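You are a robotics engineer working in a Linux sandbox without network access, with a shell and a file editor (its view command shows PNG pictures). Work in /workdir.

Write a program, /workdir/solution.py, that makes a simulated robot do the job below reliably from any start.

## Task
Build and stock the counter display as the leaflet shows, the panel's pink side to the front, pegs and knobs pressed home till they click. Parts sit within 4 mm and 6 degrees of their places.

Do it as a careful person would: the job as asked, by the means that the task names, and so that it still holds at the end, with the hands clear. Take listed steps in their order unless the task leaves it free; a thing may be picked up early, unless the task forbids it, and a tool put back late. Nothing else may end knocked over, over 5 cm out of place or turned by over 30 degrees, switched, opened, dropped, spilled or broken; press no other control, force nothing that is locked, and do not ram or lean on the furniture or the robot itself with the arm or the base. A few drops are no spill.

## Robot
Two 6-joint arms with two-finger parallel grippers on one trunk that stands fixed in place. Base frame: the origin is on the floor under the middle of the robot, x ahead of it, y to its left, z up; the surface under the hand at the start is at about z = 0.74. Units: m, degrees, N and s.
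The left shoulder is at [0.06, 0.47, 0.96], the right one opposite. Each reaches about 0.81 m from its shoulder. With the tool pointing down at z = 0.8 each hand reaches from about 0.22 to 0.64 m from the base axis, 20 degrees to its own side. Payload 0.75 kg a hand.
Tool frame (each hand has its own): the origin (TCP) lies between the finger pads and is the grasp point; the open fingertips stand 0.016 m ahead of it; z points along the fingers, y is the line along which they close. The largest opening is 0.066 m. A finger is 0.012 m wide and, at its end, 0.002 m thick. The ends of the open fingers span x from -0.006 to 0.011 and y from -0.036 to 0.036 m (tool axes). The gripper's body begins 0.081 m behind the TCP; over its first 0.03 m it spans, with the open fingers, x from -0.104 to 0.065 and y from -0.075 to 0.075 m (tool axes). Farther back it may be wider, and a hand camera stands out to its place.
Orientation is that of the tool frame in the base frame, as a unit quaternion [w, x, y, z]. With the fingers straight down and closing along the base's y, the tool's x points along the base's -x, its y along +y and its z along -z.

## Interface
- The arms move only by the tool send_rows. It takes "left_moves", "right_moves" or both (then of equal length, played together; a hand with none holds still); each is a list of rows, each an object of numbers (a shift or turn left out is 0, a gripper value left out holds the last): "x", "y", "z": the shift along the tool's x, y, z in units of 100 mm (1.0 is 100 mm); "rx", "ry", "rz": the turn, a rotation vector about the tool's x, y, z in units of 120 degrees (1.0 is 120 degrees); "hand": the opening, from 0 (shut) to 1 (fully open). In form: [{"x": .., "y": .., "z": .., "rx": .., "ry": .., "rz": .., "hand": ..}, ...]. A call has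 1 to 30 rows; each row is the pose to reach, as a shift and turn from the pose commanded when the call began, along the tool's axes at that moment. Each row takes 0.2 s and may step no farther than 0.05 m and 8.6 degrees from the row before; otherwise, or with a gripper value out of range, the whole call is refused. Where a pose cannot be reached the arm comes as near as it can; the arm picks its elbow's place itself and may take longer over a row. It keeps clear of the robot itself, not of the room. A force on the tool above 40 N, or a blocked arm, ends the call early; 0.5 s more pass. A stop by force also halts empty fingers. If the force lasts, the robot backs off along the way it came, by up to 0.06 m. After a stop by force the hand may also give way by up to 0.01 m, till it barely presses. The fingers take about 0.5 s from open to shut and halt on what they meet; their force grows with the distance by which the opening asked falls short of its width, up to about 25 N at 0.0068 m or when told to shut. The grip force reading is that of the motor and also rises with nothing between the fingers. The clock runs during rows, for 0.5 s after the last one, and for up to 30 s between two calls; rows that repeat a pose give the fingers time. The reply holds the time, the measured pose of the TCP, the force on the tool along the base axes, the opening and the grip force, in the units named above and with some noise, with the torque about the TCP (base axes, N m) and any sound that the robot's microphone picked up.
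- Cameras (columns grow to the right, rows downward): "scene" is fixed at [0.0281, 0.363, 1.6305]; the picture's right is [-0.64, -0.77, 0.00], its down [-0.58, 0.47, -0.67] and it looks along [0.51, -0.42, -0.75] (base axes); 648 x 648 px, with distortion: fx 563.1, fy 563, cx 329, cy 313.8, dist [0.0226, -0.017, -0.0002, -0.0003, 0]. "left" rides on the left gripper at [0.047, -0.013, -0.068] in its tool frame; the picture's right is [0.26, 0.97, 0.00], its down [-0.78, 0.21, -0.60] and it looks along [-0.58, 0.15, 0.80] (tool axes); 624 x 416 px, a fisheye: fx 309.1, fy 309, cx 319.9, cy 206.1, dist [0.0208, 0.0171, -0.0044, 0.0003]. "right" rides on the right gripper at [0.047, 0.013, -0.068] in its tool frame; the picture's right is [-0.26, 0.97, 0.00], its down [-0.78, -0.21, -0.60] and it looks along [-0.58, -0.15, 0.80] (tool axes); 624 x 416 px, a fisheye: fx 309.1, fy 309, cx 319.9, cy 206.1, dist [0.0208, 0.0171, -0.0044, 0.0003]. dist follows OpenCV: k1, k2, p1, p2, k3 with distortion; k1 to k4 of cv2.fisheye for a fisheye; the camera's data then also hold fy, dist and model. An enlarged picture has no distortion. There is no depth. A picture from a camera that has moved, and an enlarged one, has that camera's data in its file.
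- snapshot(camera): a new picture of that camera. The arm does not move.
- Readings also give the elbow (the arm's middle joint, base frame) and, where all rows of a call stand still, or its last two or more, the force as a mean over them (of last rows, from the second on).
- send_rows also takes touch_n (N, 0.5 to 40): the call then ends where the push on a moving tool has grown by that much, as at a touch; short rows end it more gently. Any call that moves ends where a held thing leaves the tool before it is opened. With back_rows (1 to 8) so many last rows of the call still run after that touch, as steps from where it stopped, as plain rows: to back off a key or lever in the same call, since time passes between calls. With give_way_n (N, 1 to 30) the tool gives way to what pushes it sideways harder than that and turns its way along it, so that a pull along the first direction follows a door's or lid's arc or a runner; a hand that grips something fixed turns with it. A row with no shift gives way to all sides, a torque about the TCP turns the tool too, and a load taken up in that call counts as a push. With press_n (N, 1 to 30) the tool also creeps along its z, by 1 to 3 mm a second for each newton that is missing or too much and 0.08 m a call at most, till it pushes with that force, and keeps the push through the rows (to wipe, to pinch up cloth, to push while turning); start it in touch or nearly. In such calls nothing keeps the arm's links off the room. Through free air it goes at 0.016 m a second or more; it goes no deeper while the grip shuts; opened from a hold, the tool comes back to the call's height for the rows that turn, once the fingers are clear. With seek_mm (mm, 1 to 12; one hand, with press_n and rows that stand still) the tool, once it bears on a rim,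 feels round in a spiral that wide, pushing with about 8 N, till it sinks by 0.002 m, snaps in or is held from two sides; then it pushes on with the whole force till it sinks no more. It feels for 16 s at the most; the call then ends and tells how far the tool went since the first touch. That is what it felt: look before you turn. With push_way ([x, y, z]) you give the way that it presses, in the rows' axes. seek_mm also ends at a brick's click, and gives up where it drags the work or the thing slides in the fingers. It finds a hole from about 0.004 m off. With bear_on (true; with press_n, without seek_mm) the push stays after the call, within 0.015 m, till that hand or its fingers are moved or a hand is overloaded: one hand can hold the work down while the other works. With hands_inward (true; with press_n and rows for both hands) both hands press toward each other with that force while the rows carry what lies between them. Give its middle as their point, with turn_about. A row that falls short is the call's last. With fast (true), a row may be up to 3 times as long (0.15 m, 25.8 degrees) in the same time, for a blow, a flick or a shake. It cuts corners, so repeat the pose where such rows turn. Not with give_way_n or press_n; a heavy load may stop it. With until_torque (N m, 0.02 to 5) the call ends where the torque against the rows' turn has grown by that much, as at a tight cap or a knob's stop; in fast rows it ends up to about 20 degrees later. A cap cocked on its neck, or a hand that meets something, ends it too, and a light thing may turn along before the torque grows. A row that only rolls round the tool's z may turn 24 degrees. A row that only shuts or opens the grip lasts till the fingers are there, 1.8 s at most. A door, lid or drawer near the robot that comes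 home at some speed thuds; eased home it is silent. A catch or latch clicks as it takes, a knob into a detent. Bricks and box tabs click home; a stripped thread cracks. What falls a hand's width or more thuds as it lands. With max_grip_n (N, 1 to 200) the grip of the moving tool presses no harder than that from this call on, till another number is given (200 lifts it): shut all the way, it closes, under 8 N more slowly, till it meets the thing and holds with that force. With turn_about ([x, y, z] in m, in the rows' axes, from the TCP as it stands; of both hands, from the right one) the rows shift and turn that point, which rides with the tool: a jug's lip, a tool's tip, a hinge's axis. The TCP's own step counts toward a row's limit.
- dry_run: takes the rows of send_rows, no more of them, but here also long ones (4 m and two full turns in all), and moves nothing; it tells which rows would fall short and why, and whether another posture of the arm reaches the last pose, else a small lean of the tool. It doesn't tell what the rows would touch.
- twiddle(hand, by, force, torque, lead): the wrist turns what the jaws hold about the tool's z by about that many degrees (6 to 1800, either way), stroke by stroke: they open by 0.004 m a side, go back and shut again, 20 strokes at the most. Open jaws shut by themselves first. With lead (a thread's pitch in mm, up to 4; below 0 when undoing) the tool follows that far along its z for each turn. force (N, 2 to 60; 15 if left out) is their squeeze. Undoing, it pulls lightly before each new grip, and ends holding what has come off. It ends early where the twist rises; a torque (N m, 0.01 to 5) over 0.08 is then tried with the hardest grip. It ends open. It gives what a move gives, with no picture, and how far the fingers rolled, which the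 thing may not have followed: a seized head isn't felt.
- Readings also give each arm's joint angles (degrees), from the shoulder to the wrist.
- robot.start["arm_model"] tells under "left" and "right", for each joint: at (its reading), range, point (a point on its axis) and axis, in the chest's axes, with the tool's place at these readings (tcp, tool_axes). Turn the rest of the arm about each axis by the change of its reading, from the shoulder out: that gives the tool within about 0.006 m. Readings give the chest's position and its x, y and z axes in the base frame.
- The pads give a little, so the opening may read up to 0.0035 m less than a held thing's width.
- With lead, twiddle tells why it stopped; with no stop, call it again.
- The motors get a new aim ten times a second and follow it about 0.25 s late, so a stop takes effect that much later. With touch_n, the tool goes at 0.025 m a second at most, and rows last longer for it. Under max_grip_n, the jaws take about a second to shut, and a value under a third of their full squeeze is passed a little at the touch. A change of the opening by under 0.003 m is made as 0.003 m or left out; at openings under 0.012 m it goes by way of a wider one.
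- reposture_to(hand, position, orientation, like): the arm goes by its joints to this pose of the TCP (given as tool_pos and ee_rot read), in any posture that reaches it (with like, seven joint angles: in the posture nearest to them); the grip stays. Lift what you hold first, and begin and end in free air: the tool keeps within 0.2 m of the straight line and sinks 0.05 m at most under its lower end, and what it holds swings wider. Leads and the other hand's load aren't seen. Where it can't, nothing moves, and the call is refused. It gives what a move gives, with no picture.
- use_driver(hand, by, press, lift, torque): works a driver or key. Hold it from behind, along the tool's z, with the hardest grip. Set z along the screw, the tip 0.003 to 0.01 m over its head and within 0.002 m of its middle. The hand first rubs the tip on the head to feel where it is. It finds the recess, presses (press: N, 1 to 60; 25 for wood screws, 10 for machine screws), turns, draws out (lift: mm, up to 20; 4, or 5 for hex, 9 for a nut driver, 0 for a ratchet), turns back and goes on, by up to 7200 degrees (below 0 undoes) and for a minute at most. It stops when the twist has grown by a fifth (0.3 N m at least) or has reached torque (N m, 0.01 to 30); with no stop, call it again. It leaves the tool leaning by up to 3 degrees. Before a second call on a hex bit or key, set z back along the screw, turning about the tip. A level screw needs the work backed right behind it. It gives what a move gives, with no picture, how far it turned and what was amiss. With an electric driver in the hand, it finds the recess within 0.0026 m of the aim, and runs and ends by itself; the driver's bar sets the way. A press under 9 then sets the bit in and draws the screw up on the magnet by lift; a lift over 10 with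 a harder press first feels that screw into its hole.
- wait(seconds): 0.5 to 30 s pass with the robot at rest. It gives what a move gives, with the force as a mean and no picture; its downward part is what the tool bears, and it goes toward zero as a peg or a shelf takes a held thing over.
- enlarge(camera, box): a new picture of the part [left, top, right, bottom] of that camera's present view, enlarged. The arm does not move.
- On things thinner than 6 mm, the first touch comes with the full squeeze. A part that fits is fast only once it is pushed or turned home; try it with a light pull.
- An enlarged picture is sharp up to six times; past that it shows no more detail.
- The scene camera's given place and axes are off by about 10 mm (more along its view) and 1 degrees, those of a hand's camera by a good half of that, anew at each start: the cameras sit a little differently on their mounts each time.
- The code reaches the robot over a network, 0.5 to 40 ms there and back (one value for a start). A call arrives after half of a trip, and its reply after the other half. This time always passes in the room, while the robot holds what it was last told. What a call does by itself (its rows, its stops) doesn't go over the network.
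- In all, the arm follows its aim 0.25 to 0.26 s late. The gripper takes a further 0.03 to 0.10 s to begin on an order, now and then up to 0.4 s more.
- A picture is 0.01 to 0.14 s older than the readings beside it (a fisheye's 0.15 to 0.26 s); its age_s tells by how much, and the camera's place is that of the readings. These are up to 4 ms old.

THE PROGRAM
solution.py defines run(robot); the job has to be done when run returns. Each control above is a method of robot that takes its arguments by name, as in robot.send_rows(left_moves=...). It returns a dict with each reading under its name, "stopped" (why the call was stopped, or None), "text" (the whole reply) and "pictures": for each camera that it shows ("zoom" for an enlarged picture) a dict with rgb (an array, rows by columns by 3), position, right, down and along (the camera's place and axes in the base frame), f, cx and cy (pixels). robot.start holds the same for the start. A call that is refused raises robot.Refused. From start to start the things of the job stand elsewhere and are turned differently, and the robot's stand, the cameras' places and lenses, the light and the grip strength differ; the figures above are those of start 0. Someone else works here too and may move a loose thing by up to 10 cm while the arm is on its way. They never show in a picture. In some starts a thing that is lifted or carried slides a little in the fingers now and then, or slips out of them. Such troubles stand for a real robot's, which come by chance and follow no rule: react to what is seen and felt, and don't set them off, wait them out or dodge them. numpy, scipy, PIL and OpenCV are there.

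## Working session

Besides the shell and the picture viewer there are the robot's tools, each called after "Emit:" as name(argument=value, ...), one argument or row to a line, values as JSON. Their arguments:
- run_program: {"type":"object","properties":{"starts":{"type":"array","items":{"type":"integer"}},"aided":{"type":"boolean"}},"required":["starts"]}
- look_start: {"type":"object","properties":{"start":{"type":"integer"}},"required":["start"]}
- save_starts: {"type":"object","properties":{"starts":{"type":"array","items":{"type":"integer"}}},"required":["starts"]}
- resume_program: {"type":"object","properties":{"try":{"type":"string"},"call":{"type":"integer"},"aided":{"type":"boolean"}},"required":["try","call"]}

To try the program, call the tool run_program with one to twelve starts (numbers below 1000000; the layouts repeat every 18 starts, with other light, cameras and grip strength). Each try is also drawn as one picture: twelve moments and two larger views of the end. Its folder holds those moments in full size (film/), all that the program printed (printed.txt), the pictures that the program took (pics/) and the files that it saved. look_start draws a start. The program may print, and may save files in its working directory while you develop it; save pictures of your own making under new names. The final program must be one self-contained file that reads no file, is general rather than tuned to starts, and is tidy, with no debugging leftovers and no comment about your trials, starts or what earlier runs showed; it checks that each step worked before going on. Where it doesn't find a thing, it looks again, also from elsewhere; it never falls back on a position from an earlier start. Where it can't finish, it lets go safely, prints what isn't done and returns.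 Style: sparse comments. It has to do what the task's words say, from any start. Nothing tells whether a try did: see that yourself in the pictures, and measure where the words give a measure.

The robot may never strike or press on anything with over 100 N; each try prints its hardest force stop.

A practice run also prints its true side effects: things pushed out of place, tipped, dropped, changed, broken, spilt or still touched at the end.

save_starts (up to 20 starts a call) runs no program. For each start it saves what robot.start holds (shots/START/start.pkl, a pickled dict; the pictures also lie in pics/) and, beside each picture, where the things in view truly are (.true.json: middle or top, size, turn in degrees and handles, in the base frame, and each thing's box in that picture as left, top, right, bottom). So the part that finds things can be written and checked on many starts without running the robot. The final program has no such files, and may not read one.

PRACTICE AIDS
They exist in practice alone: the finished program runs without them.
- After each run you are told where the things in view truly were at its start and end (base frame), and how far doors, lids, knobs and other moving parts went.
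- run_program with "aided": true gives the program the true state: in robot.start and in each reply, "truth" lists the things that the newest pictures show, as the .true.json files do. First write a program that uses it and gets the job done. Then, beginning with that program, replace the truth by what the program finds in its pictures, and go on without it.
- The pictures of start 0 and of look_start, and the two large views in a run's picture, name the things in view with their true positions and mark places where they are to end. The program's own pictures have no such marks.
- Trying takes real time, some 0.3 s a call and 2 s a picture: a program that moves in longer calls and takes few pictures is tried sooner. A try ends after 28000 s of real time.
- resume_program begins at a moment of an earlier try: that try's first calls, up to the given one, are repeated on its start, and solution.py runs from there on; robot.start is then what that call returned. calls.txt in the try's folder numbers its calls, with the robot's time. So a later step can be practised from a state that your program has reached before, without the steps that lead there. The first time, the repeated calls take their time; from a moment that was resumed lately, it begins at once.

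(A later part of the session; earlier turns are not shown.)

Emit:
run_program(
  starts=[18,21,20,23,24,26,28,30],
)

```text
start 18: the program ran to its end; ended at 401 s after 181 calls; force stops 6, the hardest at 40 N; side effects: show post is still touched; picture: runs/067_start18/film.png
truly, at the start (base frame, m): display base middle [0.605, -0.134, 0.757], turned -91.0 degrees; grooved post middle [0.555, 0.28, 0.854], turned -180.0 degrees; grooved post middle [0.555, 0.21, 0.854], turned -180.0 degrees; pink peg panel middle [0.746, 0.2, 0.81], turned -90.0 degrees; header sign middle [0.695, 0.2, 0.769], turned -90.0 degrees; red hair tie card middle [0.625, -0.442, 0.784], turned -90.0 degrees; yellow hair tie card middle [0.565, -0.358, 0.784], turned -90.0 degrees; blue hair tie card middle [0.625, -0.358, 0.784], turned -90.0 degrees; purple hair tie card middle [0.565, -0.442, 0.784], turned -90.0 degrees; black elastics tub middle [0.466, 0.053, 0.761], turned 86.0 degrees; orange elastics tub middle [0.322, -0.303, 0.761], turned 94.0 degrees; green elastics tub middle [0.43, -0.168, 0.761], turned 79.0 degrees; pink post knob middle [0.505, 0.294, 0.752], turned -87.0 degrees; pink post knob middle [0.532, 0.142, 0.754], turned 82.0 degrees; display peg middle [0.466, -0.331, 0.761], turned -90.0 degrees; display peg middle [0.466, -0.377, 0.761], turned -90.0 degrees
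truly, at the end (base frame, m): display base middle [0.289, 0.039, 0.757], turned -91.0 degrees; grooved post middle [0.555, 0.28, 0.854], turned -180.0 degrees; grooved post middle [0.315, 0.306, 0.831], turned -137.0 degrees; pink peg panel middle [0.746, 0.2, 0.81], turned -90.0 degrees; header sign middle [0.695, 0.2, 0.769], turned -90.0 degrees; red hair tie card middle [0.625, -0.442, 0.784], turned -90.0 degrees; yellow hair tie card middle [0.565, -0.358, 0.784], turned -90.0 degrees; blue hair tie card middle [0.625, -0.358, 0.784], turned -90.0 degrees; purple hair tie card middle [0.565, -0.442, 0.784], turned -90.0 degrees; black elastics tub middle [0.429, 0.263, 0.766], turned -12.0 degrees; orange elastics tub middle [0.322, -0.303, 0.761], turned 94.0 degrees; green elastics tub middle [0.263, -0.359, 0.761], turned -8.0 degrees; pink post knob middle [0.506, 0.294, 0.752], turned -90.0 degrees; pink post knob middle [0.353, 0.261, 0.752], turned 145.0 degrees; display peg middle [0.466, -0.331, 0.761], turned -90.0 degrees; display peg middle [0.466, -0.377, 0.761], turned -90.0 degrees
FAILED rightpost lib.Lost: the knob is not where it was
False

start 21: the program ran to its end; ended at 1448 s after 852 calls; force stops 9, the hardest at 40 N; side effects: none; picture: runs/067_start21/film.png
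truly, at the start (base frame, m): display base middle [0.566, -0.106, 0.757], turned -87.0 degrees; grooved post middle [0.555, 0.28, 0.854], turned -180.0 degrees; grooved post middle [0.555, 0.21, 0.854], turned -180.0 degrees; pink peg panel middle [0.746, 0.2, 0.81], turned -90.0 degrees; header sign middle [0.695, 0.2, 0.769], turned -90.0 degrees; red hair tie card middle [0.625, -0.442, 0.784], turned -90.0 degrees; yellow hair tie card middle [0.565, -0.358, 0.784], turned -90.0 degrees; blue hair tie card middle [0.625, -0.358, 0.784], turned -90.0 degrees; purple hair tie card middle [0.565, -0.442, 0.784], turned -90.0 degrees; black elastics tub middle [0.41, -0.153, 0.761], turned 78.0 degrees; orange elastics tub middle [0.589, 0.129, 0.761], turned -105.0 degrees; green elastics tub middle [0.328, -0.154, 0.761], turned -139.0 degrees; pink post knob middle [0.46, 0.248, 0.76], turned -90.0 degrees; pink post knob middle [0.361, 0.002, 0.752], turned 44.0 degrees; display peg middle [0.466, -0.331, 0.761], turned -90.0 degrees; display peg middle [0.466, -0.377, 0.761], turned -90.0 degrees
truly, at the end (base frame, m): display base middle [0.341, 0.018, 0.757], turned -86.0 degrees; grooved post middle [0.378, 0.163, 0.859], turned -86.0 degrees; grooved post middle [0.4, -0.12, 0.858], turned 95.0 degrees; pink peg panel middle [0.389, 0.023, 0.84], turned -86.0 degrees; header sign middle [0.388, 0.021, 0.931], turned -86.0 degrees; red hair tie card middle [0.354, 0.115, 0.856], turned -84.0 degrees; yellow hair tie card middle [0.359, 0.051, 0.857], turned -84.0 degrees; blue hair tie card middle [0.364, -0.011, 0.857], turned -84.0 degrees; purple hair tie card middle [0.37, -0.072, 0.857], turned -84.0 degrees; black elastics tub middle [0.296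, 0.09, 0.783], turned -88.0 degrees; orange elastics tub middle [0.301, 0.014, 0.783], turned 74.0 degrees; green elastics tub middle [0.307, -0.06, 0.783], turned -171.0 degrees; pink post knob middle [0.378, 0.166, 0.973], turned -77.0 degrees; pink post knob middle [0.4, -0.123, 0.973], turned -43.0 degrees; display peg middle [0.356, 0.115, 0.887], turned -55.0 degrees; display peg middle [0.361, 0.052, 0.887], turned -84.0 degrees
True

start 20: the program ran to its end; ended at 1601 s after 971 calls; force stops 2, the hardest at 40 N; side effects: none; picture: runs/067_start20/film.png
truly, at the start (base frame, m): display base middle [0.587, -0.096, 0.757], turned 92.0 degrees; grooved post middle [0.555, 0.28, 0.854], turned -180.0 degrees; grooved post middle [0.555, 0.21, 0.854], turned -180.0 degrees; pink peg panel middle [0.746, 0.2, 0.81], turned -90.0 degrees; header sign middle [0.695, 0.2, 0.769], turned -90.0 degrees; red hair tie card middle [0.625, -0.442, 0.784], turned -90.0 degrees; yellow hair tie card middle [0.565, -0.358, 0.784], turned -90.0 degrees; blue hair tie card middle [0.625, -0.358, 0.784], turned -90.0 degrees; purple hair tie card middle [0.565, -0.442, 0.784], turned -90.0 degrees; black elastics tub middle [0.367, -0.21, 0.761], turned 113.0 degrees; orange elastics tub middle [0.333, -0.005, 0.761], turned -173.0 degrees; green elastics tub middle [0.455, 0.006, 0.761], turned -105.0 degrees; pink post knob middle [0.461, 0.35, 0.752], turned -140.0 degrees; pink post knob middle [0.457, 0.2, 0.76], turned -107.0 degrees; display peg middle [0.466, -0.331, 0.761], turned -90.0 degrees; display peg middle [0.466, -0.377, 0.761], turned -90.0 degrees
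truly, at the end (base frame, m): display base middle [0.341, 0.006, 0.757], turned -87.0 degrees; grooved post middle [0.383, 0.151, 0.858], turned -87.0 degrees; grooved post middle [0.395, -0.134, 0.858], turned 93.0 degrees; pink peg panel middle [0.389, 0.01, 0.84], turned -87.0 degrees; header sign middle [0.389, 0.01, 0.931], turned -87.0 degrees; red hair tie card middle [0.357, 0.102, 0.857], turned -85.0 degrees; yellow hair tie card middle [0.362, 0.04, 0.857], turned -86.0 degrees; blue hair tie card middle [0.363, -0.022, 0.857], turned -87.0 degrees; purple hair tie card middle [0.364, -0.084, 0.857], turned -87.0 degrees; black elastics tub middle [0.298, 0.08, 0.783], turned -55.0 degrees; orange elastics tub middle [0.301, 0.006, 0.783], turned -42.0 degrees; green elastics tub middle [0.306, -0.071, 0.783], turned 69.0 degrees; pink post knob middle [0.383, 0.154, 0.973], turned -130.0 degrees; pink post knob middle [0.395, -0.137, 0.973], turned 162.0 degrees; display peg middle [0.36, 0.102, 0.887], turned -85.0 degrees; display peg middle [0.362, 0.04, 0.887], turned -87.0 degrees
True

start 23: the program ran to its end; ended at 1454 s after 868 calls; force stops 5, the hardest at 40 N; side effects: none; picture: runs/067_start23/film.png
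truly, at the start (base frame, m): display base middle [0.585, -0.051, 0.757], turned -91.0 degrees; grooved post middle [0.555, 0.28, 0.854], turned -180.0 degrees; grooved post middle [0.555, 0.21, 0.854], turned -180.0 degrees; pink peg panel middle [0.746, 0.2, 0.81], turned -90.0 degrees; header sign middle [0.695, 0.2, 0.769], turned -90.0 degrees; red hair tie card middle [0.625, -0.442, 0.784], turned -90.0 degrees; yellow hair tie card middle [0.565, -0.358, 0.784], turned -90.0 degrees; blue hair tie card middle [0.625, -0.358, 0.784], turned -90.0 degrees; purple hair tie card middle [0.565, -0.442, 0.784], turned -90.0 degrees; black elastics tub middle [0.337, 0.014, 0.761], turned 135.0 degrees; orange elastics tub middle [0.682, -0.354, 0.761], turned 120.0 degrees; green elastics tub middle [0.339, 0.194, 0.761], turned 75.0 degrees; pink post knob middle [0.444, 0.238, 0.76], turned 45.0 degrees; pink post knob middle [0.416, 0.014, 0.752], turned 173.0 degrees; display peg middle [0.466, -0.331, 0.761], turned -90.0 degrees; display peg middle [0.466, -0.377, 0.761], turned -90.0 degrees
truly, at the end (base frame, m): display base middle [0.337, 0.008, 0.757], turned -89.0 degrees; grooved post middle [0.383, 0.151, 0.859], turned -89.0 degrees; grooved post middle [0.386, -0.133, 0.858], turned 91.0 degrees; pink peg panel middle [0.385, 0.01, 0.84], turned -89.0 degrees; header sign middle [0.385, 0.007, 0.931], turned -89.0 degrees; red hair tie card middle [0.357, 0.104, 0.857], turned -89.0 degrees; yellow hair tie card middle [0.358, 0.041, 0.858], turned -87.0 degrees; blue hair tie card middle [0.357, -0.021, 0.858], turned -89.0 degrees; purple hair tie card middle [0.36, -0.083, 0.858], turned -88.0 degrees; black elastics tub middle [0.296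, 0.082, 0.783], turned 125.0 degrees; orange elastics tub middle [0.296, 0.008, 0.783], turned 132.0 degrees; green elastics tub middle [0.298, -0.069, 0.783], turned 7.0 degrees; pink post knob middle [0.383, 0.154, 0.973], turned -7.0 degrees; pink post knob middle [0.387, -0.136, 0.973], turned 115.0 degrees; display peg middle [0.359, 0.103, 0.887], turned -88.0 degrees; display peg middle [0.36, 0.041, 0.888], turned -89.0 degrees
True

start 24: the program ran to its end; ended at 1651 s after 981 calls; force stops 0; side effects: none; picture: runs/067_start24/film.png
truly, at the start (base frame, m): display base middle [0.577, -0.071, 0.757], turned 90.0 degrees; grooved post middle [0.555, 0.28, 0.854], turned -180.0 degrees; grooved post middle [0.555, 0.21, 0.854], turned -180.0 degrees; pink peg panel middle [0.746, 0.2, 0.81], turned -90.0 degrees; header sign middle [0.695, 0.2, 0.769], turned -90.0 degrees; red hair tie card middle [0.625, -0.442, 0.784], turned -90.0 degrees; yellow hair tie card middle [0.565, -0.358, 0.784], turned -90.0 degrees; blue hair tie card middle [0.625, -0.358, 0.784], turned -90.0 degrees; purple hair tie card middle [0.565, -0.442, 0.784], turned -90.0 degrees; black elastics tub middle [0.393, 0.206, 0.761], turned 9.0 degrees; orange elastics tub middle [0.376, -0.051, 0.761], turned 50.0 degrees; green elastics tub middle [0.393, 0.124, 0.761], turned -21.0 degrees; pink post knob middle [0.46, 0.248, 0.76], turned -90.0 degrees; pink post knob middle [0.427, 0.019, 0.752], turned 119.0 degrees; display peg middle [0.466, -0.331, 0.761], turned -90.0 degrees; display peg middle [0.466, -0.377, 0.761], turned -90.0 degrees
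truly, at the end (base frame, m): display base middle [0.346, 0.012, 0.757], turned -91.0 degrees; grooved post middle [0.395, 0.154, 0.858], turned -91.0 degrees; grooved post middle [0.392, -0.13, 0.859], turned 89.0 degrees; pink peg panel middle [0.394, 0.014, 0.84], turned -91.0 degrees; header sign middle [0.394, 0.01, 0.931], turned -91.0 degrees; red hair tie card middle [0.369, 0.107, 0.857], turned -90.0 degrees; yellow hair tie card middle [0.367, 0.045, 0.857], turned -90.0 degrees; blue hair tie card middle [0.368, -0.018, 0.857], turned -89.0 degrees; purple hair tie card middle [0.365, -0.079, 0.858], turned -90.0 degrees; black elastics tub middle [0.305, 0.087, 0.783], turned -83.0 degrees; orange elastics tub middle [0.306, 0.014, 0.783], turned 41.0 degrees; green elastics tub middle [0.305, -0.063, 0.783], turned -92.0 degrees; pink post knob middle [0.395, 0.157, 0.973], turned -122.0 degrees; pink post knob middle [0.392, -0.133, 0.973], turned 47.0 degrees; display peg middle [0.369, 0.107, 0.887], turned -88.0 degrees; display peg middle [0.369, 0.045, 0.887], turned 82.0 degrees
True

start 26: the program ran to its end; ended at 1809 s after 1037 calls; force stops 1, the hardest at 40 N; side effects: none; picture: runs/067_start26/film.png
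truly, at the start (base frame, m): display base middle [0.581, -0.136, 0.757], turned -88.0 degrees; grooved post middle [0.555, 0.28, 0.854], turned -180.0 degrees; grooved post middle [0.555, 0.21, 0.854], turned -180.0 degrees; pink peg panel middle [0.746, 0.2, 0.81], turned -90.0 degrees; header sign middle [0.695, 0.2, 0.769], turned -90.0 degrees; red hair tie card middle [0.625, -0.442, 0.784], turned -90.0 degrees; yellow hair tie card middle [0.565, -0.358, 0.784], turned -90.0 degrees; blue hair tie card middle [0.625, -0.358, 0.784], turned -90.0 degrees; purple hair tie card middle [0.565, -0.442, 0.784], turned -90.0 degrees; black elastics tub middle [0.612, 0.084, 0.761], turned -1.0 degrees; orange elastics tub middle [0.452, -0.024, 0.761], turned -113.0 degrees; green elastics tub middle [0.398, 0.326, 0.761], turned -108.0 degrees; pink post knob middle [0.45, 0.242, 0.76], turned -169.0 degrees; pink post knob middle [0.455, 0.185, 0.76], turned -163.0 degrees; display peg middle [0.466, -0.331, 0.761], turned -90.0 degrees; display peg middle [0.466, -0.377, 0.761], turned -90.0 degrees
truly, at the end (base frame, m): display base middle [0.336, 0.014, 0.757], turned -87.0 degrees; grooved post middle [0.375, 0.158, 0.859], turned -87.0 degrees; grooved post middle [0.391, -0.125, 0.858], turned 94.0 degrees; pink peg panel middle [0.383, 0.018, 0.84], turned -87.0 degrees; header sign middle [0.383, 0.016, 0.931], turned -87.0 degrees; red hair tie card middle [0.351, 0.109, 0.857], turned -85.0 degrees; yellow hair tie card middle [0.356, 0.047, 0.857], turned -87.0 degrees; blue hair tie card middle [0.36, -0.014, 0.857], turned -87.0 degrees; purple hair tie card middle [0.361, -0.076, 0.857], turned -86.0 degrees; black elastics tub middle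 [0.293, 0.087, 0.783], turned 33.0 degrees; orange elastics tub middle [0.297, 0.01, 0.783], turned 38.0 degrees; green elastics tub middle [0.299, -0.065, 0.783], turned -156.0 degrees; pink post knob middle [0.375, 0.161, 0.973], turned 133.0 degrees; pink post knob middle [0.391, -0.128, 0.973], turned -128.0 degrees; display peg middle [0.352, 0.109, 0.887], turned -85.0 degrees; display peg middle [0.356, 0.048, 0.887], turned -86.0 degrees
True

start 28: the program ran to its end; ended at 1520 s after 869 calls; force stops 3, the hardest at 40 N; side effects: none; picture: runs/067_start28/film.png
truly, at the start (base frame, m): display base middle [0.531, -0.116, 0.757], turned 85.0 degrees; grooved post middle [0.555, 0.28, 0.854], turned -180.0 degrees; grooved post middle [0.555, 0.21, 0.854], turned -180.0 degrees; pink peg panel middle [0.746, 0.2, 0.81], turned -90.0 degrees; header sign middle [0.695, 0.2, 0.769], turned -90.0 degrees; red hair tie card middle [0.625, -0.442, 0.784], turned -90.0 degrees; yellow hair tie card middle [0.565, -0.358, 0.784], turned -90.0 degrees; blue hair tie card middle [0.625, -0.358, 0.784], turned -90.0 degrees; purple hair tie card middle [0.565, -0.442, 0.784], turned -90.0 degrees; black elastics tub middle [0.36, -0.265, 0.761], turned -139.0 degrees; orange elastics tub middle [0.381, -0.408, 0.761], turned 151.0 degrees; green elastics tub middle [0.398, 0.005, 0.761], turned 162.0 degrees; pink post knob middle [0.46, 0.248, 0.76], turned -90.0 degrees; pink post knob middle [0.327, 0.016, 0.752], turned -31.0 degrees; display peg middle [0.466, -0.331, 0.761], turned -90.0 degrees; display peg middle [0.466, -0.377, 0.761], turned -90.0 degrees
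truly, at the end (base frame, m): display base middle [0.34, 0.018, 0.757], turned -87.0 degrees; grooved post middle [0.381, 0.162, 0.859], turned -87.0 degrees; grooved post middle [0.394, -0.122, 0.858], turned 93.0 degrees; pink peg panel middle [0.387, 0.022, 0.84], turned -87.0 degrees; header sign middle [0.388, 0.019, 0.931], turned -87.0 degrees; red hair tie card middle [0.355, 0.112, 0.858], turned -86.0 degrees; yellow hair tie card middle [0.359, 0.051, 0.857], turned -88.0 degrees; blue hair tie card middle [0.363, -0.011, 0.858], turned -86.0 degrees; purple hair tie card middle [0.365, -0.072, 0.858], turned -86.0 degrees; black elastics tub middle [0.295, 0.089, 0.783], turned 99.0 degrees; orange elastics tub middle [0.299, 0.015, 0.783], turned -157.0 degrees; green elastics tub middle [0.303, -0.06, 0.783], turned -147.0 degrees; pink post knob middle [0.395, -0.125, 0.973], turned 55.0 degrees; display peg middle [0.361, 0.051, 0.887], turned -85.0 degrees; display peg middle [0.364, -0.011, 0.888], turned -87.0 degrees; display peg middle [0.367, -0.073, 0.888], turned -87.0 degrees
True

start 30: the program ran to its end; ended at 1552 s after 886 calls; force stops 0; side effects: none; picture: runs/067_start30/film.png
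truly, at the start (base frame, m): display base middle [0.605, -0.123, 0.757], turned -84.0 degrees; grooved post middle [0.555, 0.28, 0.854], turned -180.0 degrees; grooved post middle [0.555, 0.21, 0.854], turned -180.0 degrees; pink peg panel middle [0.746, 0.2, 0.81], turned -90.0 degrees; header sign middle [0.695, 0.2, 0.769], turned -90.0 degrees; red hair tie card middle [0.625, -0.442, 0.784], turned -90.0 degrees; yellow hair tie card middle [0.565, -0.358, 0.784], turned -90.0 degrees; blue hair tie card middle [0.625, -0.358, 0.784], turned -90.0 degrees; purple hair tie card middle [0.565, -0.442, 0.784], turned -90.0 degrees; black elastics tub middle [0.421, -0.162, 0.761], turned 88.0 degrees; orange elastics tub middle [0.455, -0.254, 0.761], turned -89.0 degrees; green elastics tub middle [0.296, -0.088, 0.761], turned -178.0 degrees; pink post knob middle [0.348, 0.211, 0.752], turned 81.0 degrees; pink post knob middle [0.459, 0.196, 0.76], turned -94.0 degrees; display peg middle [0.466, -0.331, 0.761], turned -90.0 degrees; display peg middle [0.466, -0.377, 0.761], turned -90.0 degrees
truly, at the end (base frame, m): display base middle [0.34, 0.007, 0.757], turned -90.0 degrees; grooved post middle [0.387, 0.15, 0.858], turned -90.0 degrees; grooved post middle [0.389, -0.135, 0.859], turned 91.0 degrees; pink peg panel middle [0.388, 0.009, 0.84], turned -90.0 degrees; header sign middle [0.387, 0.007, 0.931], turned -90.0 degrees; red hair tie card middle [0.36, 0.102, 0.857], turned -89.0 degrees; yellow hair tie card middle [0.361, 0.039, 0.857], turned -88.0 degrees; blue hair tie card middle [0.361, -0.022, 0.857], turned -88.0 degrees; purple hair tie card middle [0.361, -0.084, 0.857], turned -88.0 degrees; black elastics tub middle [0.3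, 0.081, 0.783], turned 99.0 degrees; orange elastics tub middle [0.3, 0.005, 0.783], turned 79.0 degrees; green elastics tub middle [0.299, -0.068, 0.783], turned -90.0 degrees; pink post knob middle [0.387, 0.153, 0.973], turned -69.0 degrees; pink post knob middle [0.389, -0.138, 0.973], turned -75.0 degrees; display peg middle [0.362, 0.101, 0.887], turned -89.0 degrees; display peg middle [0.362, 0.039, 0.888], turned -89.0 degrees
True
```

```bash
cd /workdir; ./st 067 12; wc -l src/*.py dev/*.py
```

```text
== runs/067_start18 False | STEP rightpost t=282.7 02:32:11 calls 181
   rightpost: the post did not come up
   rightpost: the post did not come up
   rightpost: the base is not where it was
   rightpost: the knob is not where it was
   rightpost: lib.Lost: the knob is not where it was
#139 {'left': 13} [0.5506, 0.2032, 0.8633] F[3.7, -2.0, 0.4] w0.0226 g24.7 stops so far: 1, the hardest at 40 N stopped in row 8 (left hand): the force on the tool passed its limit at 40 N 
#140 {'left': 12} [0.5487, 0.2039, 0.8649] F[2.0, -2.1, 0.1] w0.023 g24.3 stops so far: 2, the hardest at 40 N stopped in row 8 (left hand): the force on the tool passed its limit at 40 N 
#141 {'left': 12} [0.5473, 0.2041, 0.8661] F[4.0, -2.8, 0.2] w0.023 g25.1 stops so far: 3, the hardest at 40 N stopped in row 9 (left hand): the force on the tool passed its limit at 40 N 
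#152 {'left': 13} [0.5556, 0.2023, 0.8685] F[2.3, -1.3, 0.4] w0.0221 g24.6 stops so far: 4, the hardest at 40 N stopped in row 8 (left hand): the force on the tool passed its limit at 40 N 
#153 {'left': 12} [0.5539, 0.2037, 0.8699] F[2.7, -1.1, 0.3] w0.0226 g24.6 stops so far: 5, the hardest at 40 N stopped in row 8 (left hand): the force on the tool passed its limit at 40 N 
#154 {'left': 12} [0.553, 0.2036, 0.8712] F[2.3, 0.0, 0.7] w0.0226 g25.0 stops so far: 6, the hardest at 40 N stopped in row 8 (left hand): the force on the tool passed its limit at 40 N 
== runs/067_start20 True | STEP drawingback t=1587.9 02:53:48 calls 971
   yellowcard: the yellow card is not where it was
   yellowcard: the yellow card is not where it was
#754 {'left': 1} [0.6927, 0.2411, 0.7971] F[-9.0, 2.3, 0.4] w0.0051 g29.5 stops so far: 1, the hardest at 40 N stopped in row 1 (left hand): the force on the tool passed its limit at 40 N 
#756 {'left': 1} [0.6925, 0.241, 0.7975] F[-13.1, 3.4, 0.4] w0.0051 g29.5 stops so far: 2, the hardest at 40 N stopped in row 1 (left hand): the force on the tool passed its limit at 40 N 
== runs/067_start21 True | STEP drawingback t=1433.7 02:50:39 calls 852
#207 {'left': 1} [0.718, 0.2154, 0.9092] F[-6.7, 1.6, -0.6] w0.0056 g28.3 stops so far: 1, the hardest at 40 N stopped in row 1 (left hand): the force on the tool passed its limit at 40 N 
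#252 {'right': 2} [0.4575, -0.3285, 0.7692] F[11.3, 4.4, -7.8] w0.0228 g0.1 stops so far: 2, the hardest at 40 N stopped in row 2 (right hand): the force on the tool passed its limit at 40 N 
#637 {'left': 1} [0.6882, 0.2209, 0.7962] F[-2.5, 1.3, 0.4] w0.0052 g27.6 stops so far: 3, the hardest at 40 N stopped in row 1 (left hand): the force on the tool passed its limit at 40 N 
#640 {'left': 1} [0.6886, 0.2208, 0.7967] F[-1.1, 0.0, 1.0] w0.0056 g27.6 stops so far: 4, the hardest at 40 N stopped in row 1 (left hand): the force on the tool passed its limit at 40 N 
#641 {'left': 1} [0.6886, 0.2207, 0.7965] F[-3.0, 0.5, 0.0] w0.0056 g27.9 stops so far: 5, the hardest at 40 N stopped in row 1 (left hand): the force on the tool passed its limit at 40 N 
#645 {'left': 1} [0.687, 0.2186, 0.8029] F[-8.2, 3.2, -0.1] w0.0052 g28.0 stops so far: 6, the hardest at 40 N stopped in row 1 (left hand): the force on the tool passed its limit at 40 N 
#647 {'left': 1} [0.6864, 0.2184, 0.8054] F[17.1, -2.0, 0.1] w0.0048 g28.2 stops so far: 7, the hardest at 40 N stopped in row 1 (left hand): the force on the tool passed its limit at 40 N 
#649 {'left': 1} [0.6864, 0.2184, 0.8052] F[-10.2, 3.8, -0.2] w0.0048 g27.9 stops so far: 8, the hardest at 40 N stopped in row 1 (left hand): the force on the tool passed its limit at 40 N 
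#651 {'left': 1} [0.6869, 0.2188, 0.8093] F[-21.0, 4.5, 0.7] w0.0048 g27.6 stops so far: 9, the hardest at 40 N stopped in row 1 (left hand): the force on the tool passed its limit at 40 N 
== runs/067_start23 True | STEP drawingback t=1438.6 02:51:23 calls 868
#224 {'left': 1} [0.7178, 0.218, 0.8961] F[-26.4, 6.2, -2.8] w0.0063 g33.3 stops so far: 1, the hardest at 40 N stopped in row 1 (left hand): the force on the tool passed its limit at 40 N 
#225 {'left': 1} [0.7163, 0.2181, 0.896] F[-27.9, 6.3, -3.2] w0.0063 g33.5 stops so far: 2, the hardest at 40 N stopped in row 1 (left hand): the force on the tool passed its limit at 40 N 
#227 {'left': 1} [0.7166, 0.2184, 0.8969] F[-30.5, 6.3, -3.5] w0.0063 g32.9 stops so far: 3, the hardest at 40 N stopped in row 1 (left hand): the force on the tool passed its limit at 40 N 
#228 {'left': 1} [0.7173, 0.2175, 0.896] F[-25.3, 6.0, -1.5] w0.0063 g32.9 stops so far: 4, the hardest at 40 N stopped in row 1 (left hand): the force on the tool passed its limit at 40 N 
#230 {'left': 1} [0.7185, 0.2185, 0.903] F[4.3, -0.6, 0.7] w0.0063 g33.3 stops so far: 5, the hardest at 40 N stopped in row 1 (left hand): the force on the tool passed its limit at 40 N 
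== runs/067_start24 True | STEP drawingback t=1636.8 02:54:17 calls 981
   placingthebase: the base is not where it was
   yellowcard: the yellow card is not where it was
   leftknob: the base is not where it was
== runs/067_start26 True | STEP drawingback t=1794.2 02:57:08 calls 1037
   rightknob: the knob is not where it was
   rightknob: the knob is not where it was
   orangetub: the base is not where it was
#715 {'left': 1} [0.6909, 0.2278, 0.7956] F[-5.1, 0.2, 1.6] w0.007 g24.2 stops so far: 1, the hardest at 40 N stopped in row 1 (left hand): the force on the tool passed its limit at 40 N 
== runs/067_start28 True | STEP drawingback t=1505.2 02:52:14 calls 869
   placingthebase: the black tub is not where it was
   leftknob: the base is not where it was
#244 {'left': 1} [0.7154, 0.2121, 0.8953] F[17.3, -3.4, 2.4] w0.0065 g33.2 stops so far: 1, the hardest at 40 N stopped in row 1 (left hand): the force on the tool passed its limit at 40 N 
#246 {'left': 1} [0.7188, 0.2179, 0.9019] F[17.9, -3.8, 2.3] w0.0043 g32.9 stops so far: 2, the hardest at 40 N stopped in row 1 (left hand): the force on the tool passed its limit at 40 N 
#296 {'right': 2} [0.4527, -0.3327, 0.7774] F[-4.7, -1.4, 6.1] w0.0232 g0.1 stops so far: 3, the hardest at 40 N stopped in row 2 (right hand): the force on the tool passed its limit at 40 N 
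== runs/067_start30 True | STEP drawingback t=1538.6 02:52:52 calls 886
   placingthebase: the knob is not where it was
   greentub: the green tub does not go home
   greentub: the left hand finds no place to look from
   288 src/01_math.py
   119 src/02_parts.py
   228 src/03_vision.py
    95 src/04_belief.py
   157 src/05_arm.py
   273 src/06_motion.py
   201 src/07_looking.py
   247 src/08_finding.py
   165 src/09_handling.py
   243 src/10_base.py
   275 src/11_mating.py
   304 src/12_build.py
    11 dev/an0.py
    31 dev/an1.py
    11 dev/an2.py
    30 dev/an3.py
    13 dev/an4.py
    38 dev/c1.py
     9 dev/d1.py
    18 dev/d2.py
    17 dev/d3.py
    21 dev/d4.py
    16 dev/d5.py
    21 dev/d6.py
    17 dev/d7.py
    17 dev/d8.py
    25 dev/d9.py
    28 dev/dry.py
     9 dev/e1.py
    11 dev/ed.py
    38 dev/f1.py
    45 dev/f2.py
    30 dev/f3.py
    15 dev/h1.py
    14 dev/h2.py
   110 dev/harness.py
   123 dev/k0.py
    19 dev/k2.py
    21 dev/k3.py
    12 dev/kn.py
    79 dev/lib.py
    22 dev/log.py
    60 dev/m0.py
    31 dev/m1.py
    18 dev/m2.py
    10 dev/m3.py
    15 dev/m4.py
    14 dev/mv.py
    17 dev/off.py
    30 dev/p1.py
    20 dev/p2.py
    26 dev/p3.py
    17 dev/p4.py
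    25 dev/p5.py
    52 dev/p6.py
    13 dev/r1.py
     5 dev/r2.py
     3 dev/r3.py
    17 dev/r4.py
     4 dev/r5.py
    39 dev/s1.py
     7 dev/t1.py
    18 dev/t10.py
    38 dev/t11.py
    31 dev/t2.py
     9 dev/t3.py
     6 dev/t4.py
    12 dev/t5.py
    11 dev/t6.py
    23 dev/t7.py
    27 dev/t8.py
    15 dev/t9.py
  4079 total
```

```bash
cd /workdir; cat src/01_math.py src/02_parts.py
```

```text
"""Builds and stocks the counter display with two arms, guided by its own pictures."""
import contextlib
import copy
import functools
import itertools

import cv2
import numpy as np
from scipy.spatial import ConvexHull
from scipy.spatial.distance import cdist
from scipy.spatial.transform import Rotation

MM = 1e-3
DEG = np.pi / 180
X, Y, Z = np.eye(3)
TABLE = 0.74
RNG = np.random.default_rng(0)


class Trouble(Exception):
    """A step that did not work."""


class NoHold(Trouble):
    """No grasp suits a part."""


class Lost(Trouble):
    """A part is not where it was thought to be."""

    def __init__(self, body):
        super().__init__(f"the {body.name} is not where it was")
        body.lost = True


# ---------------------------------------------------------------- geometry

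def unit(v):
    v = np.asarray(v, float)
    return v / np.maximum(np.linalg.norm(v, axis=-1, keepdims=True), 1e-12)


def norm(v):
    return np.linalg.norm(v, axis=-1)


def rot(vector):
    return Rotation.from_rotvec(vector).as_matrix()


def rotvec(matrix):
    return Rotation.from_matrix(matrix).as_rotvec()


def pose(position=(0, 0, 0), rotation=np.eye(3)):
    m = np.zeros(np.broadcast_shapes(np.shape(position)[:-1], np.shape(rotation)[:-2]) + (4, 4))
    m[..., :3, :3], m[..., :3, 3], m[..., 3, 3] = rotation, position, 1
    return m


def turn(vector):
    return pose(rotation=rot(vector))


def spin(axis, angles):
    """Rotation matrices about one of the coordinate axes."""
    i, j = (axis + 1) % 3, (axis + 2) % 3
    m = np.zeros(np.shape(angles) + (3, 3))
    m[..., axis, axis] = 1
    m[..., i, i] = m[..., j, j] = np.cos(angles)
    m[..., j, i], m[..., i, j] = np.sin(angles), -np.sin(angles)
    return m


def inv(m):
    back = np.swapaxes(m[..., :3, :3], -1, -2)
    return pose(-(back @ m[..., :3, 3:])[..., 0], back)


def apply(m, points):
    if np.ndim(points) == 1:
        return m[..., :3, :3] @ np.asarray(points) + m[..., :3, 3]
    return np.asarray(points) @ np.swapaxes(m[..., :3, :3], -1, -2) + m[..., None, :3, 3]


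def nudge(twist):
    return pose(twist[:3], rot(twist[3:]))


def offset(a, b):
    """The shift and turn, in a's axes, that lead from pose a to pose b."""
    d = inv(a) @ b
    return np.r_[d[:3, 3], rotvec(d[:3, :3])]


def shifted(m, shift):
    return pose(shift) @ m


def adjoint(m):
    """Carries a twist from the frame m to the frame in which m is given."""
    r = m[:3, :3]
    return np.block([[r, np.cross(m[:3, 3], r.T).T], [np.zeros((3, 3)), r]])


def frame(position, z, y):
    z = unit(z)
    y = unit(y - z * (y * z).sum(-1, keepdims=True))
    return pose(position, np.stack(np.broadcast_arrays(np.cross(y, z), y, z), -1))


def between(a, b, shares):
    """Poses on the straight way from a to b."""
    shares = np.asarray(shares, float)[:, None]
    return pose(a[:3, 3] + shares * (b - a)[:3, 3], a[:3, :3] @ rot(shares * offset(a, b)[3:]))


def alignment(a, b):
    """The smallest rotation that takes direction a to direction b."""
    return rot(unit(np.cross(a, b) + 1e-9 * np.cross(a, (0.3, 0.5, 0.8))) * angle_between(a, b))


def grid(*axes):
    return np.stack(np.meshgrid(*axes, indexing="ij"), -1).reshape(-1, len(axes))


def variances(shift, twist):
    """A covariance from spreads in mm and degrees."""
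    return np.diag(np.r_[np.ones(3) * shift * MM, np.ones(3) * twist * DEG] ** 2)


def heading(angle):
    return np.stack([np.cos(angle), np.sin(angle), np.zeros(np.shape(angle))], -1)


def bearing(v):
    return np.arctan2(v[..., 1], v[..., 0])


def wrap(angle):
    return (angle + np.pi) % (2 * np.pi) - np.pi


def angle_between(a, b):
    return np.arccos(np.clip((unit(a) * unit(b)).sum(-1), -1, 1))


def aim(position, azimuth, tilt, roll=0.0):
    """A tool pose that points down, leaned by tilt towards azimuth and rolled about itself."""
    return pose(position, spin(2, azimuth) @ spin(1, np.pi - tilt) @ spin(2, roll))


# ---------------------------------------------------------------- shapes

class Solid:
    """A convex piece, kept as half spaces."""

    def __init__(self, corners):
        self.corners = np.asarray(corners, float)
        planes = ConvexHull(self.corners).equations
        self.planes = planes[np.unique(planes.round(6), axis=0, return_index=True)[1]]
        self.centre = (self.corners.min(0) + self.corners.max(0)) / 2
        self.radius = norm(self.corners - self.centre).max()

    def distance(self, points):
        return (points @ self.planes[:, :3].T + self.planes[:, 3]).max(-1)

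    def blocks(self, points, eye):
        """Whether the piece lies between each point and the eye."""
        way = eye - points
        along = np.clip(((self.centre - points) * way).sum(1) / (way * way).sum(1), 0, 1)
        near = norm(points + along[:, None] * way - self.centre) < self.radius
        height = points[near] @ self.planes[:, :3].T + self.planes[:, 3]
        slope = way[near] @ self.planes[:, :3].T
        t = -height / np.where(abs(slope) < 1e-12, 1e-12, slope)
        enter = np.where(slope <= -1e-12, t, 0).max(1, initial=0)
        leave = np.where(slope > -1e-12, t, 1).min(1, initial=1)
        near[near] = enter < leave
        return near


class Shape:
    """A part's solids, and the edges and round outlines by which a picture shows it. Sizes in mm."""

    def __init__(self, colour, spacing=1.0, roughness=0.12):
        self.colour, self.spacing, self.roughness = colour, spacing * MM, roughness * MM
        self.shiny = colour == "steel"  # its rim mirrors the room, so only abrupt changes count as its edges
        self.solids, self.rods, self.creases = [], [], []
        self.marks = np.zeros((0, 4, 3))  # point, tangent and the normals of the two faces
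        self.groups = np.zeros(0, int)

    def _add(self, marks):
        self.marks = np.concatenate([self.marks, marks])
        self.groups = np.r_[self.groups, np.full(len(marks), self.groups.max(initial=-1) + 1)]
        return self

    def edge(self, a, b, first, second):
        a, b = np.array(a) * MM, np.array(b) * MM
        n = max(2, int(norm(b - a) / self.spacing))
        return self._add(np.array([[a + (b - a) * (i + 0.5) / n, unit(b - a), unit(first), unit(second)]
                                   for i in range(n)]))

    def block(self, corners, edges=True):
        solid = Solid(np.array(corners) * MM)
        self.solids.append(solid)
        on = abs(solid.corners @ solid.planes[:, :3].T + solid.planes[:, 3]) < 1e-7
        for i, j in itertools.combinations(range(len(solid.planes)), 2):
            ends = solid.corners[on[:, i] & on[:, j]] / MM
            if edges and len(ends) == 2:
                self.edge(*ends, solid.planes[i, :3], solid.planes[j, :3])
        return self

    def box(self, xs, ys, zs, edges=True):
        return self.block(list(itertools.product(xs, ys, zs)), edges)

    def arcs(self, radius, z, first, second):
        """Marks on a circle round the z axis; the faces' normals are given by their radial and axial parts."""
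        spokes = ring_of(Z, max(16, int(2 * np.pi * radius * MM / self.spacing)))
        marks = [(radius * spokes + z * Z) * MM, np.cross(Z, spokes)] + [unit(a * spokes + b * Z) for a, b in (first, second)]
        return np.array_split(np.stack(marks, 1), 4)

    def hole(self, centre, face, radius, chamfer=0.0):
        """The rim of a round hole in a face."""
        turned = alignment(Z, face)
        for marks in self.arcs(radius, 0, (-chamfer, 1), (-1, 0)):
            self._add(marks @ turned.T + np.outer((1, 0, 0, 0), centre) * MM)
        return self

    def lathe(self, *profile, sharp=(), joints=()):
        """A convex piece turned round the z axis, from (radius, z) points that rise. The sharp ones of them
        show as edges, the joints with other pieces never, and the others where they are on the outline."""
        profile = np.array(profile, float)
        self.solids.append(Solid([(r * s + z * Z) * MM for r, z in profile for s in ring_of(Z, 12)]))
        self.rods += [np.r_[a, b] * MM for a, b in zip(profile, profile[1:])]
        normals = [(0, -1), *np.diff(profile, axis=0)[:, ::-1] * [1, -1], (0, 1)]
        for k, (radius, z) in enumerate(profile):
            for marks in self.arcs(radius, z, normals[k], normals[k + 1]) if radius and k not in joints else ():
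                self._add(marks) if k in sharp else self.creases.append(marks)
        return self

    def distance(self, points):
        return np.min([s.distance(points) for s in self.solids], axis=0)

    def radius(self):
        return max(solid.radius for solid in self.solids)

    def beads(self):
        """Small spheres (x, y, z, radius) that stand in for the shape while it is carried."""
        beads = []
        for solid in self.solids:
            on = abs(solid.corners @ solid.planes[:, :3].T + solid.planes[:, 3]) < 1e-7
            for i, j in itertools.combinations(range(len(on)), 2):
                a, b = solid.corners[[i, j]]
                if (on[i] & on[j]).sum() > 1:
                    beads += [np.r_[c, 0] for c in np.linspace(a, b, int(norm(b - a) / 0.012) + 2)]
        beads = np.array(beads)
        return beads[np.unique((beads / 0.004).round(), axis=0, return_index=True)[1]]

    def joined(self):
        """Drops the edges that lie in a joint between two pieces; holes are added after this."""
        point, _, first, second = self.marks.transpose(1, 0, 2)
        keep = (self.distance(point + 2e-4 * (first - 0.3 * second)) > 0) & \
               (self.distance(point + 2e-4 * (second - 0.3 * first)) > 0)
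        self.marks, self.groups = self.marks[keep], self.groups[keep]
        return self

    def outline(self, eye):
        """Edge marks and their groups as seen from eye, round outlines included."""
        extra = [marks[((marks[:, 2:] * (eye - marks[:, :1])).sum(-1) > 0).sum(1) == 1] for marks in self.creases]
        for r0, z0, r1, z1 in self.rods:
            taper = (r0 - r1) / (z1 - z0)
            cosine = (r0 - (eye[2] - z0) * taper) / max(norm(eye[:2]), 1e-9)
            for side in (-1, 1) if abs(cosine) < 0.95 else ():
                spoke = heading(bearing(eye) + side * np.arccos(cosine))
                a, b = r0 * spoke + z0 * Z, r1 * spoke + z1 * Z
                n = max(2, int(norm(b - a) / self.spacing))
                normal, lean = unit(spoke + taper * Z), 1e-3 * unit(eye - a)
                extra.append(np.array([[a + (b - a) * (i + 0.5) / n, unit(b - a), normal + lean, normal - lean]
                                       for i in range(n)]))
        groups = [np.full(len(marks), 1000 + k) for k, marks in enumerate(extra)]
        return np.concatenate([self.marks] + extra), np.concatenate([self.groups] + groups)


def ring_of(axis, n):
    a = unit(np.cross(axis, X if abs(axis[0]) < 0.8 else Y))
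    angles = (np.arange(n) * 2 * np.pi / n)[:, None]
    return a * np.cos(angles) + np.cross(axis, a) * np.sin(angles)


# ---------------------------------------------------------------- the parts (mm)

BASE_HEIGHT, SOCKET_U, SOCKET_V = 34.0, 142.0, 48.0
WELLS, WELL_V, WELL_DEPTH = (-75.0, 0.0, 75.0), -40.0, 12.0
POST_HEIGHT, TENON_X, TENON_LENGTH = 185.0, 4.0, 26.0
PANEL_HEIGHT, HEADER_HEIGHT = 132.0, 50.0
HOLES, HOLE_DROP = (-93.0, -31.0, 31.0, 93.0), 18.0
CARD_HOLE, CARD_OUT, CARD_SAG = 13.0, 25.0, 2.5
STUB, TUB_HEIGHT = 7.5, 42.0
KNOB_FLAT, DOWEL = 11.5, 10.0


def base_shape():
    """x runs along the base, y to its rear; the origin is the middle of its top."""
    shape = Shape("white", 2.0).box((-165, 165), (-75, 75), (-BASE_HEIGHT, 0))
    for u in (-SOCKET_U, SOCKET_U):
        for a, b in ((X, Y), (Y, -X), (-X, -Y), (-Y, X)):
            middle = np.array([u, SOCKET_V, 0]) + 8.2 * a
            shape.edge(middle - 8.0 * b, middle + 8.0 * b, Z, -a)
    for u in WELLS:
        shape.hole((u, WELL_V, 0), Z, 22.2)
    return shape


def post_shape():
    """x is the way the groove opens; the origin is the foot of the dowel."""
    foot = -POST_HEIGHT
    shape = Shape("wood", 1.5).box((-8, 8), (-11, 11), (foot, 0))
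    for s in (-1, 1):
        shape.block([(x, s * y, z) for x in (8, 15.9) for y, z in ((11, 0), (4.6, 0), (3, -3.7), (3, foot), (11, foot))])
    shape.block([(TENON_X + a * half, b * half, foot - drop) for a, b in grid((-1, 1), (-1, 1))
                 for half, drop in ((8, 0), (8, TENON_LENGTH - 3), (6.5, TENON_LENGTH))])
    return shape.joined().lathe((2.8, 0), (2.8, 8), (1.55, 10), sharp=(2,), joints=(0,))


def panel_shape():
    """x runs along the panel, y to its rear; the origin is the middle of its top edge."""
    shape = Shape("pink", 1.5).box((-136.5, 136.5), (-2.5, 2.5), (-PANEL_HEIGHT, 0))
    for u in HOLES:
        shape.hole((u, -2.5, -HOLE_DROP), -Y, 4.2).hole((u, 2.5, -HOLE_DROP), Y, 4.2)
    return shape


def header_shape():
    return Shape("white", 2.0).box((-136.5, 136.5), (-2.5, 2.5), (-HEADER_HEIGHT, 0))


def peg_shape():
    """z runs towards the stub; the origin is the face of the collar that meets the panel."""
    shape = Shape("steel", 0.7, 0.17).lathe((9.5, -3), (9.5, 0), sharp=(0, 1))
    shape.lathe((5, -43), (5, -3), joints=(0, 1)).lathe((3.7, 0), (3.7, 5.7), (2.7, STUB), joints=(0,))
    return shape.lathe((2.6, -52.3), (6, -47.5), (6, -45.4), (5, -43), sharp=(0,), joints=(3,))


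def card_shape(colour):
    """y runs to the card's back; the origin is the middle of its hole."""
    shape = Shape(colour, 1.0).box((-24, 24), (-1, 1), (CARD_HOLE - 82, CARD_HOLE))
    shape.box((-29, 29), (-5.3, 5.3), (CARD_HOLE - 72, CARD_HOLE - 42), edges=False).joined()
    return shape.hole((0, -1, 0), -Y, 7.5).hole((0, 1, 0), Y, 7.5)


def knob_shape():
    """The origin is its middle, and the hole opens towards -z."""
    profile = np.array([(11.1, 0), (14, 4), (13.4, 15.6), (8, 21.7), (0, 25)]) - (0, KNOB_FLAT)
    return Shape("pink", 0.8, 0.22).lathe(*profile).hole((0, 0, 0.6 - KNOB_FLAT), -Z, 3.8)


def ball_shape():
    """Stands in for a knob while it isn't known which way up that lies."""
    angles = np.linspace(0, np.pi, 11)
    return Shape("pink", 1.5, 0.8).lathe(*(13.2 * np.column_stack([np.sin(angles), -np.cos(angles)])).round(3))


def tub_shape(colour):
    """The origin is the middle of the lid's top."""
    shape = Shape(colour, 1.0).lathe((21, -9), (21, 0), sharp=(0, 1))
    shape.solids.append(Solid([(z * Z + 20 * s) * MM for z in (-42, -9) for s in ring_of(Z, 12)]))
    return shape


def rack_shape(half_length, half_width, height):
    """A block that is screwed down by a tab at each end."""
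    shape = Shape("wood").box((-half_length, half_length), (-half_width, half_width), (0, height), False)
    return shape.box((-half_length - 24, half_length + 24), (-11, 11), (0, 6), False)


def fingers_shape(width):
    """The fingers' outline as the hand's own camera sees it, in the tool frame."""
    shape = Shape("finger", 0.8)
    corners = np.array([(13.5, 12.0, -8), (8.7, 1.5, 16), (8.7, 0, 16), (-1.1, -0.15, 15.65), (-11.8, 2.8, -14)])
    front, back, inner, outer = (1, 0, 0.35), (-1, 0, 0.33), (0, -1, -0.08), (0, 1, 0.3)
    for side in (-1, 1):
        flip = np.array([1, side, 1])
        line = (corners + Y * width / MM / 2) * flip
        for i, (first, second) in enumerate(((front, outer), (front, Z), (inner, Z), (inner, back))):
            shape.edge(line[i], line[i + 1], flip * first, flip * second)
    return shape


def finger_beads():
    """Spheres that fill one finger, whose tip's inner face lies at y = 0."""
    beads = []
    for z in (15, 12, 8.5, 4, -1.5, -8, -16, -26, -38, -50, -64):
        left, right = np.interp(z, (-64, -52, -14, 16), (-22, -29, -11.8, -1.1)), np.interp(z, (-64, -52, -35, 16), (22, 33, 21, 8.7))
        inner, outer = 0.094 * (16 - z), np.interp(z, (-64, -40, -8, 16), (28, 24, 12, 1.5))
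        radius = (outer - inner) / 2
        count = int((right - left) / max(1.6 * radius, 3.5)) + 1
        beads += [(x, inner + radius, z, radius) for x in np.linspace(left + radius, right - radius, count)]
    return np.array(beads) * MM


def palm_beads(side):
    """Spheres that fill the gripper's body, both cameras and the wrist."""
    beads = [(x, y, -84, 15) for x in (-8, 5) for y in np.linspace(-64, 64, 9)]
    beads += [(x, 0, -110, 27) for x in (-18, 0)] + [(-52, 0, -122, 17), (26, 0, -94, 14)]
    beads += [(x, y, z, 15) for x, z in ((-72, -123), (-78, -108), (-93, -115), (-94, -105)) for y in (-10, 10)]
    beads += [(55, -15 * side, -77, 13), (38, -10 * side, -84, 9), (0, 0, -150, 40), (0, 0, -195, 36)]
    return np.array(beads) * MM
```

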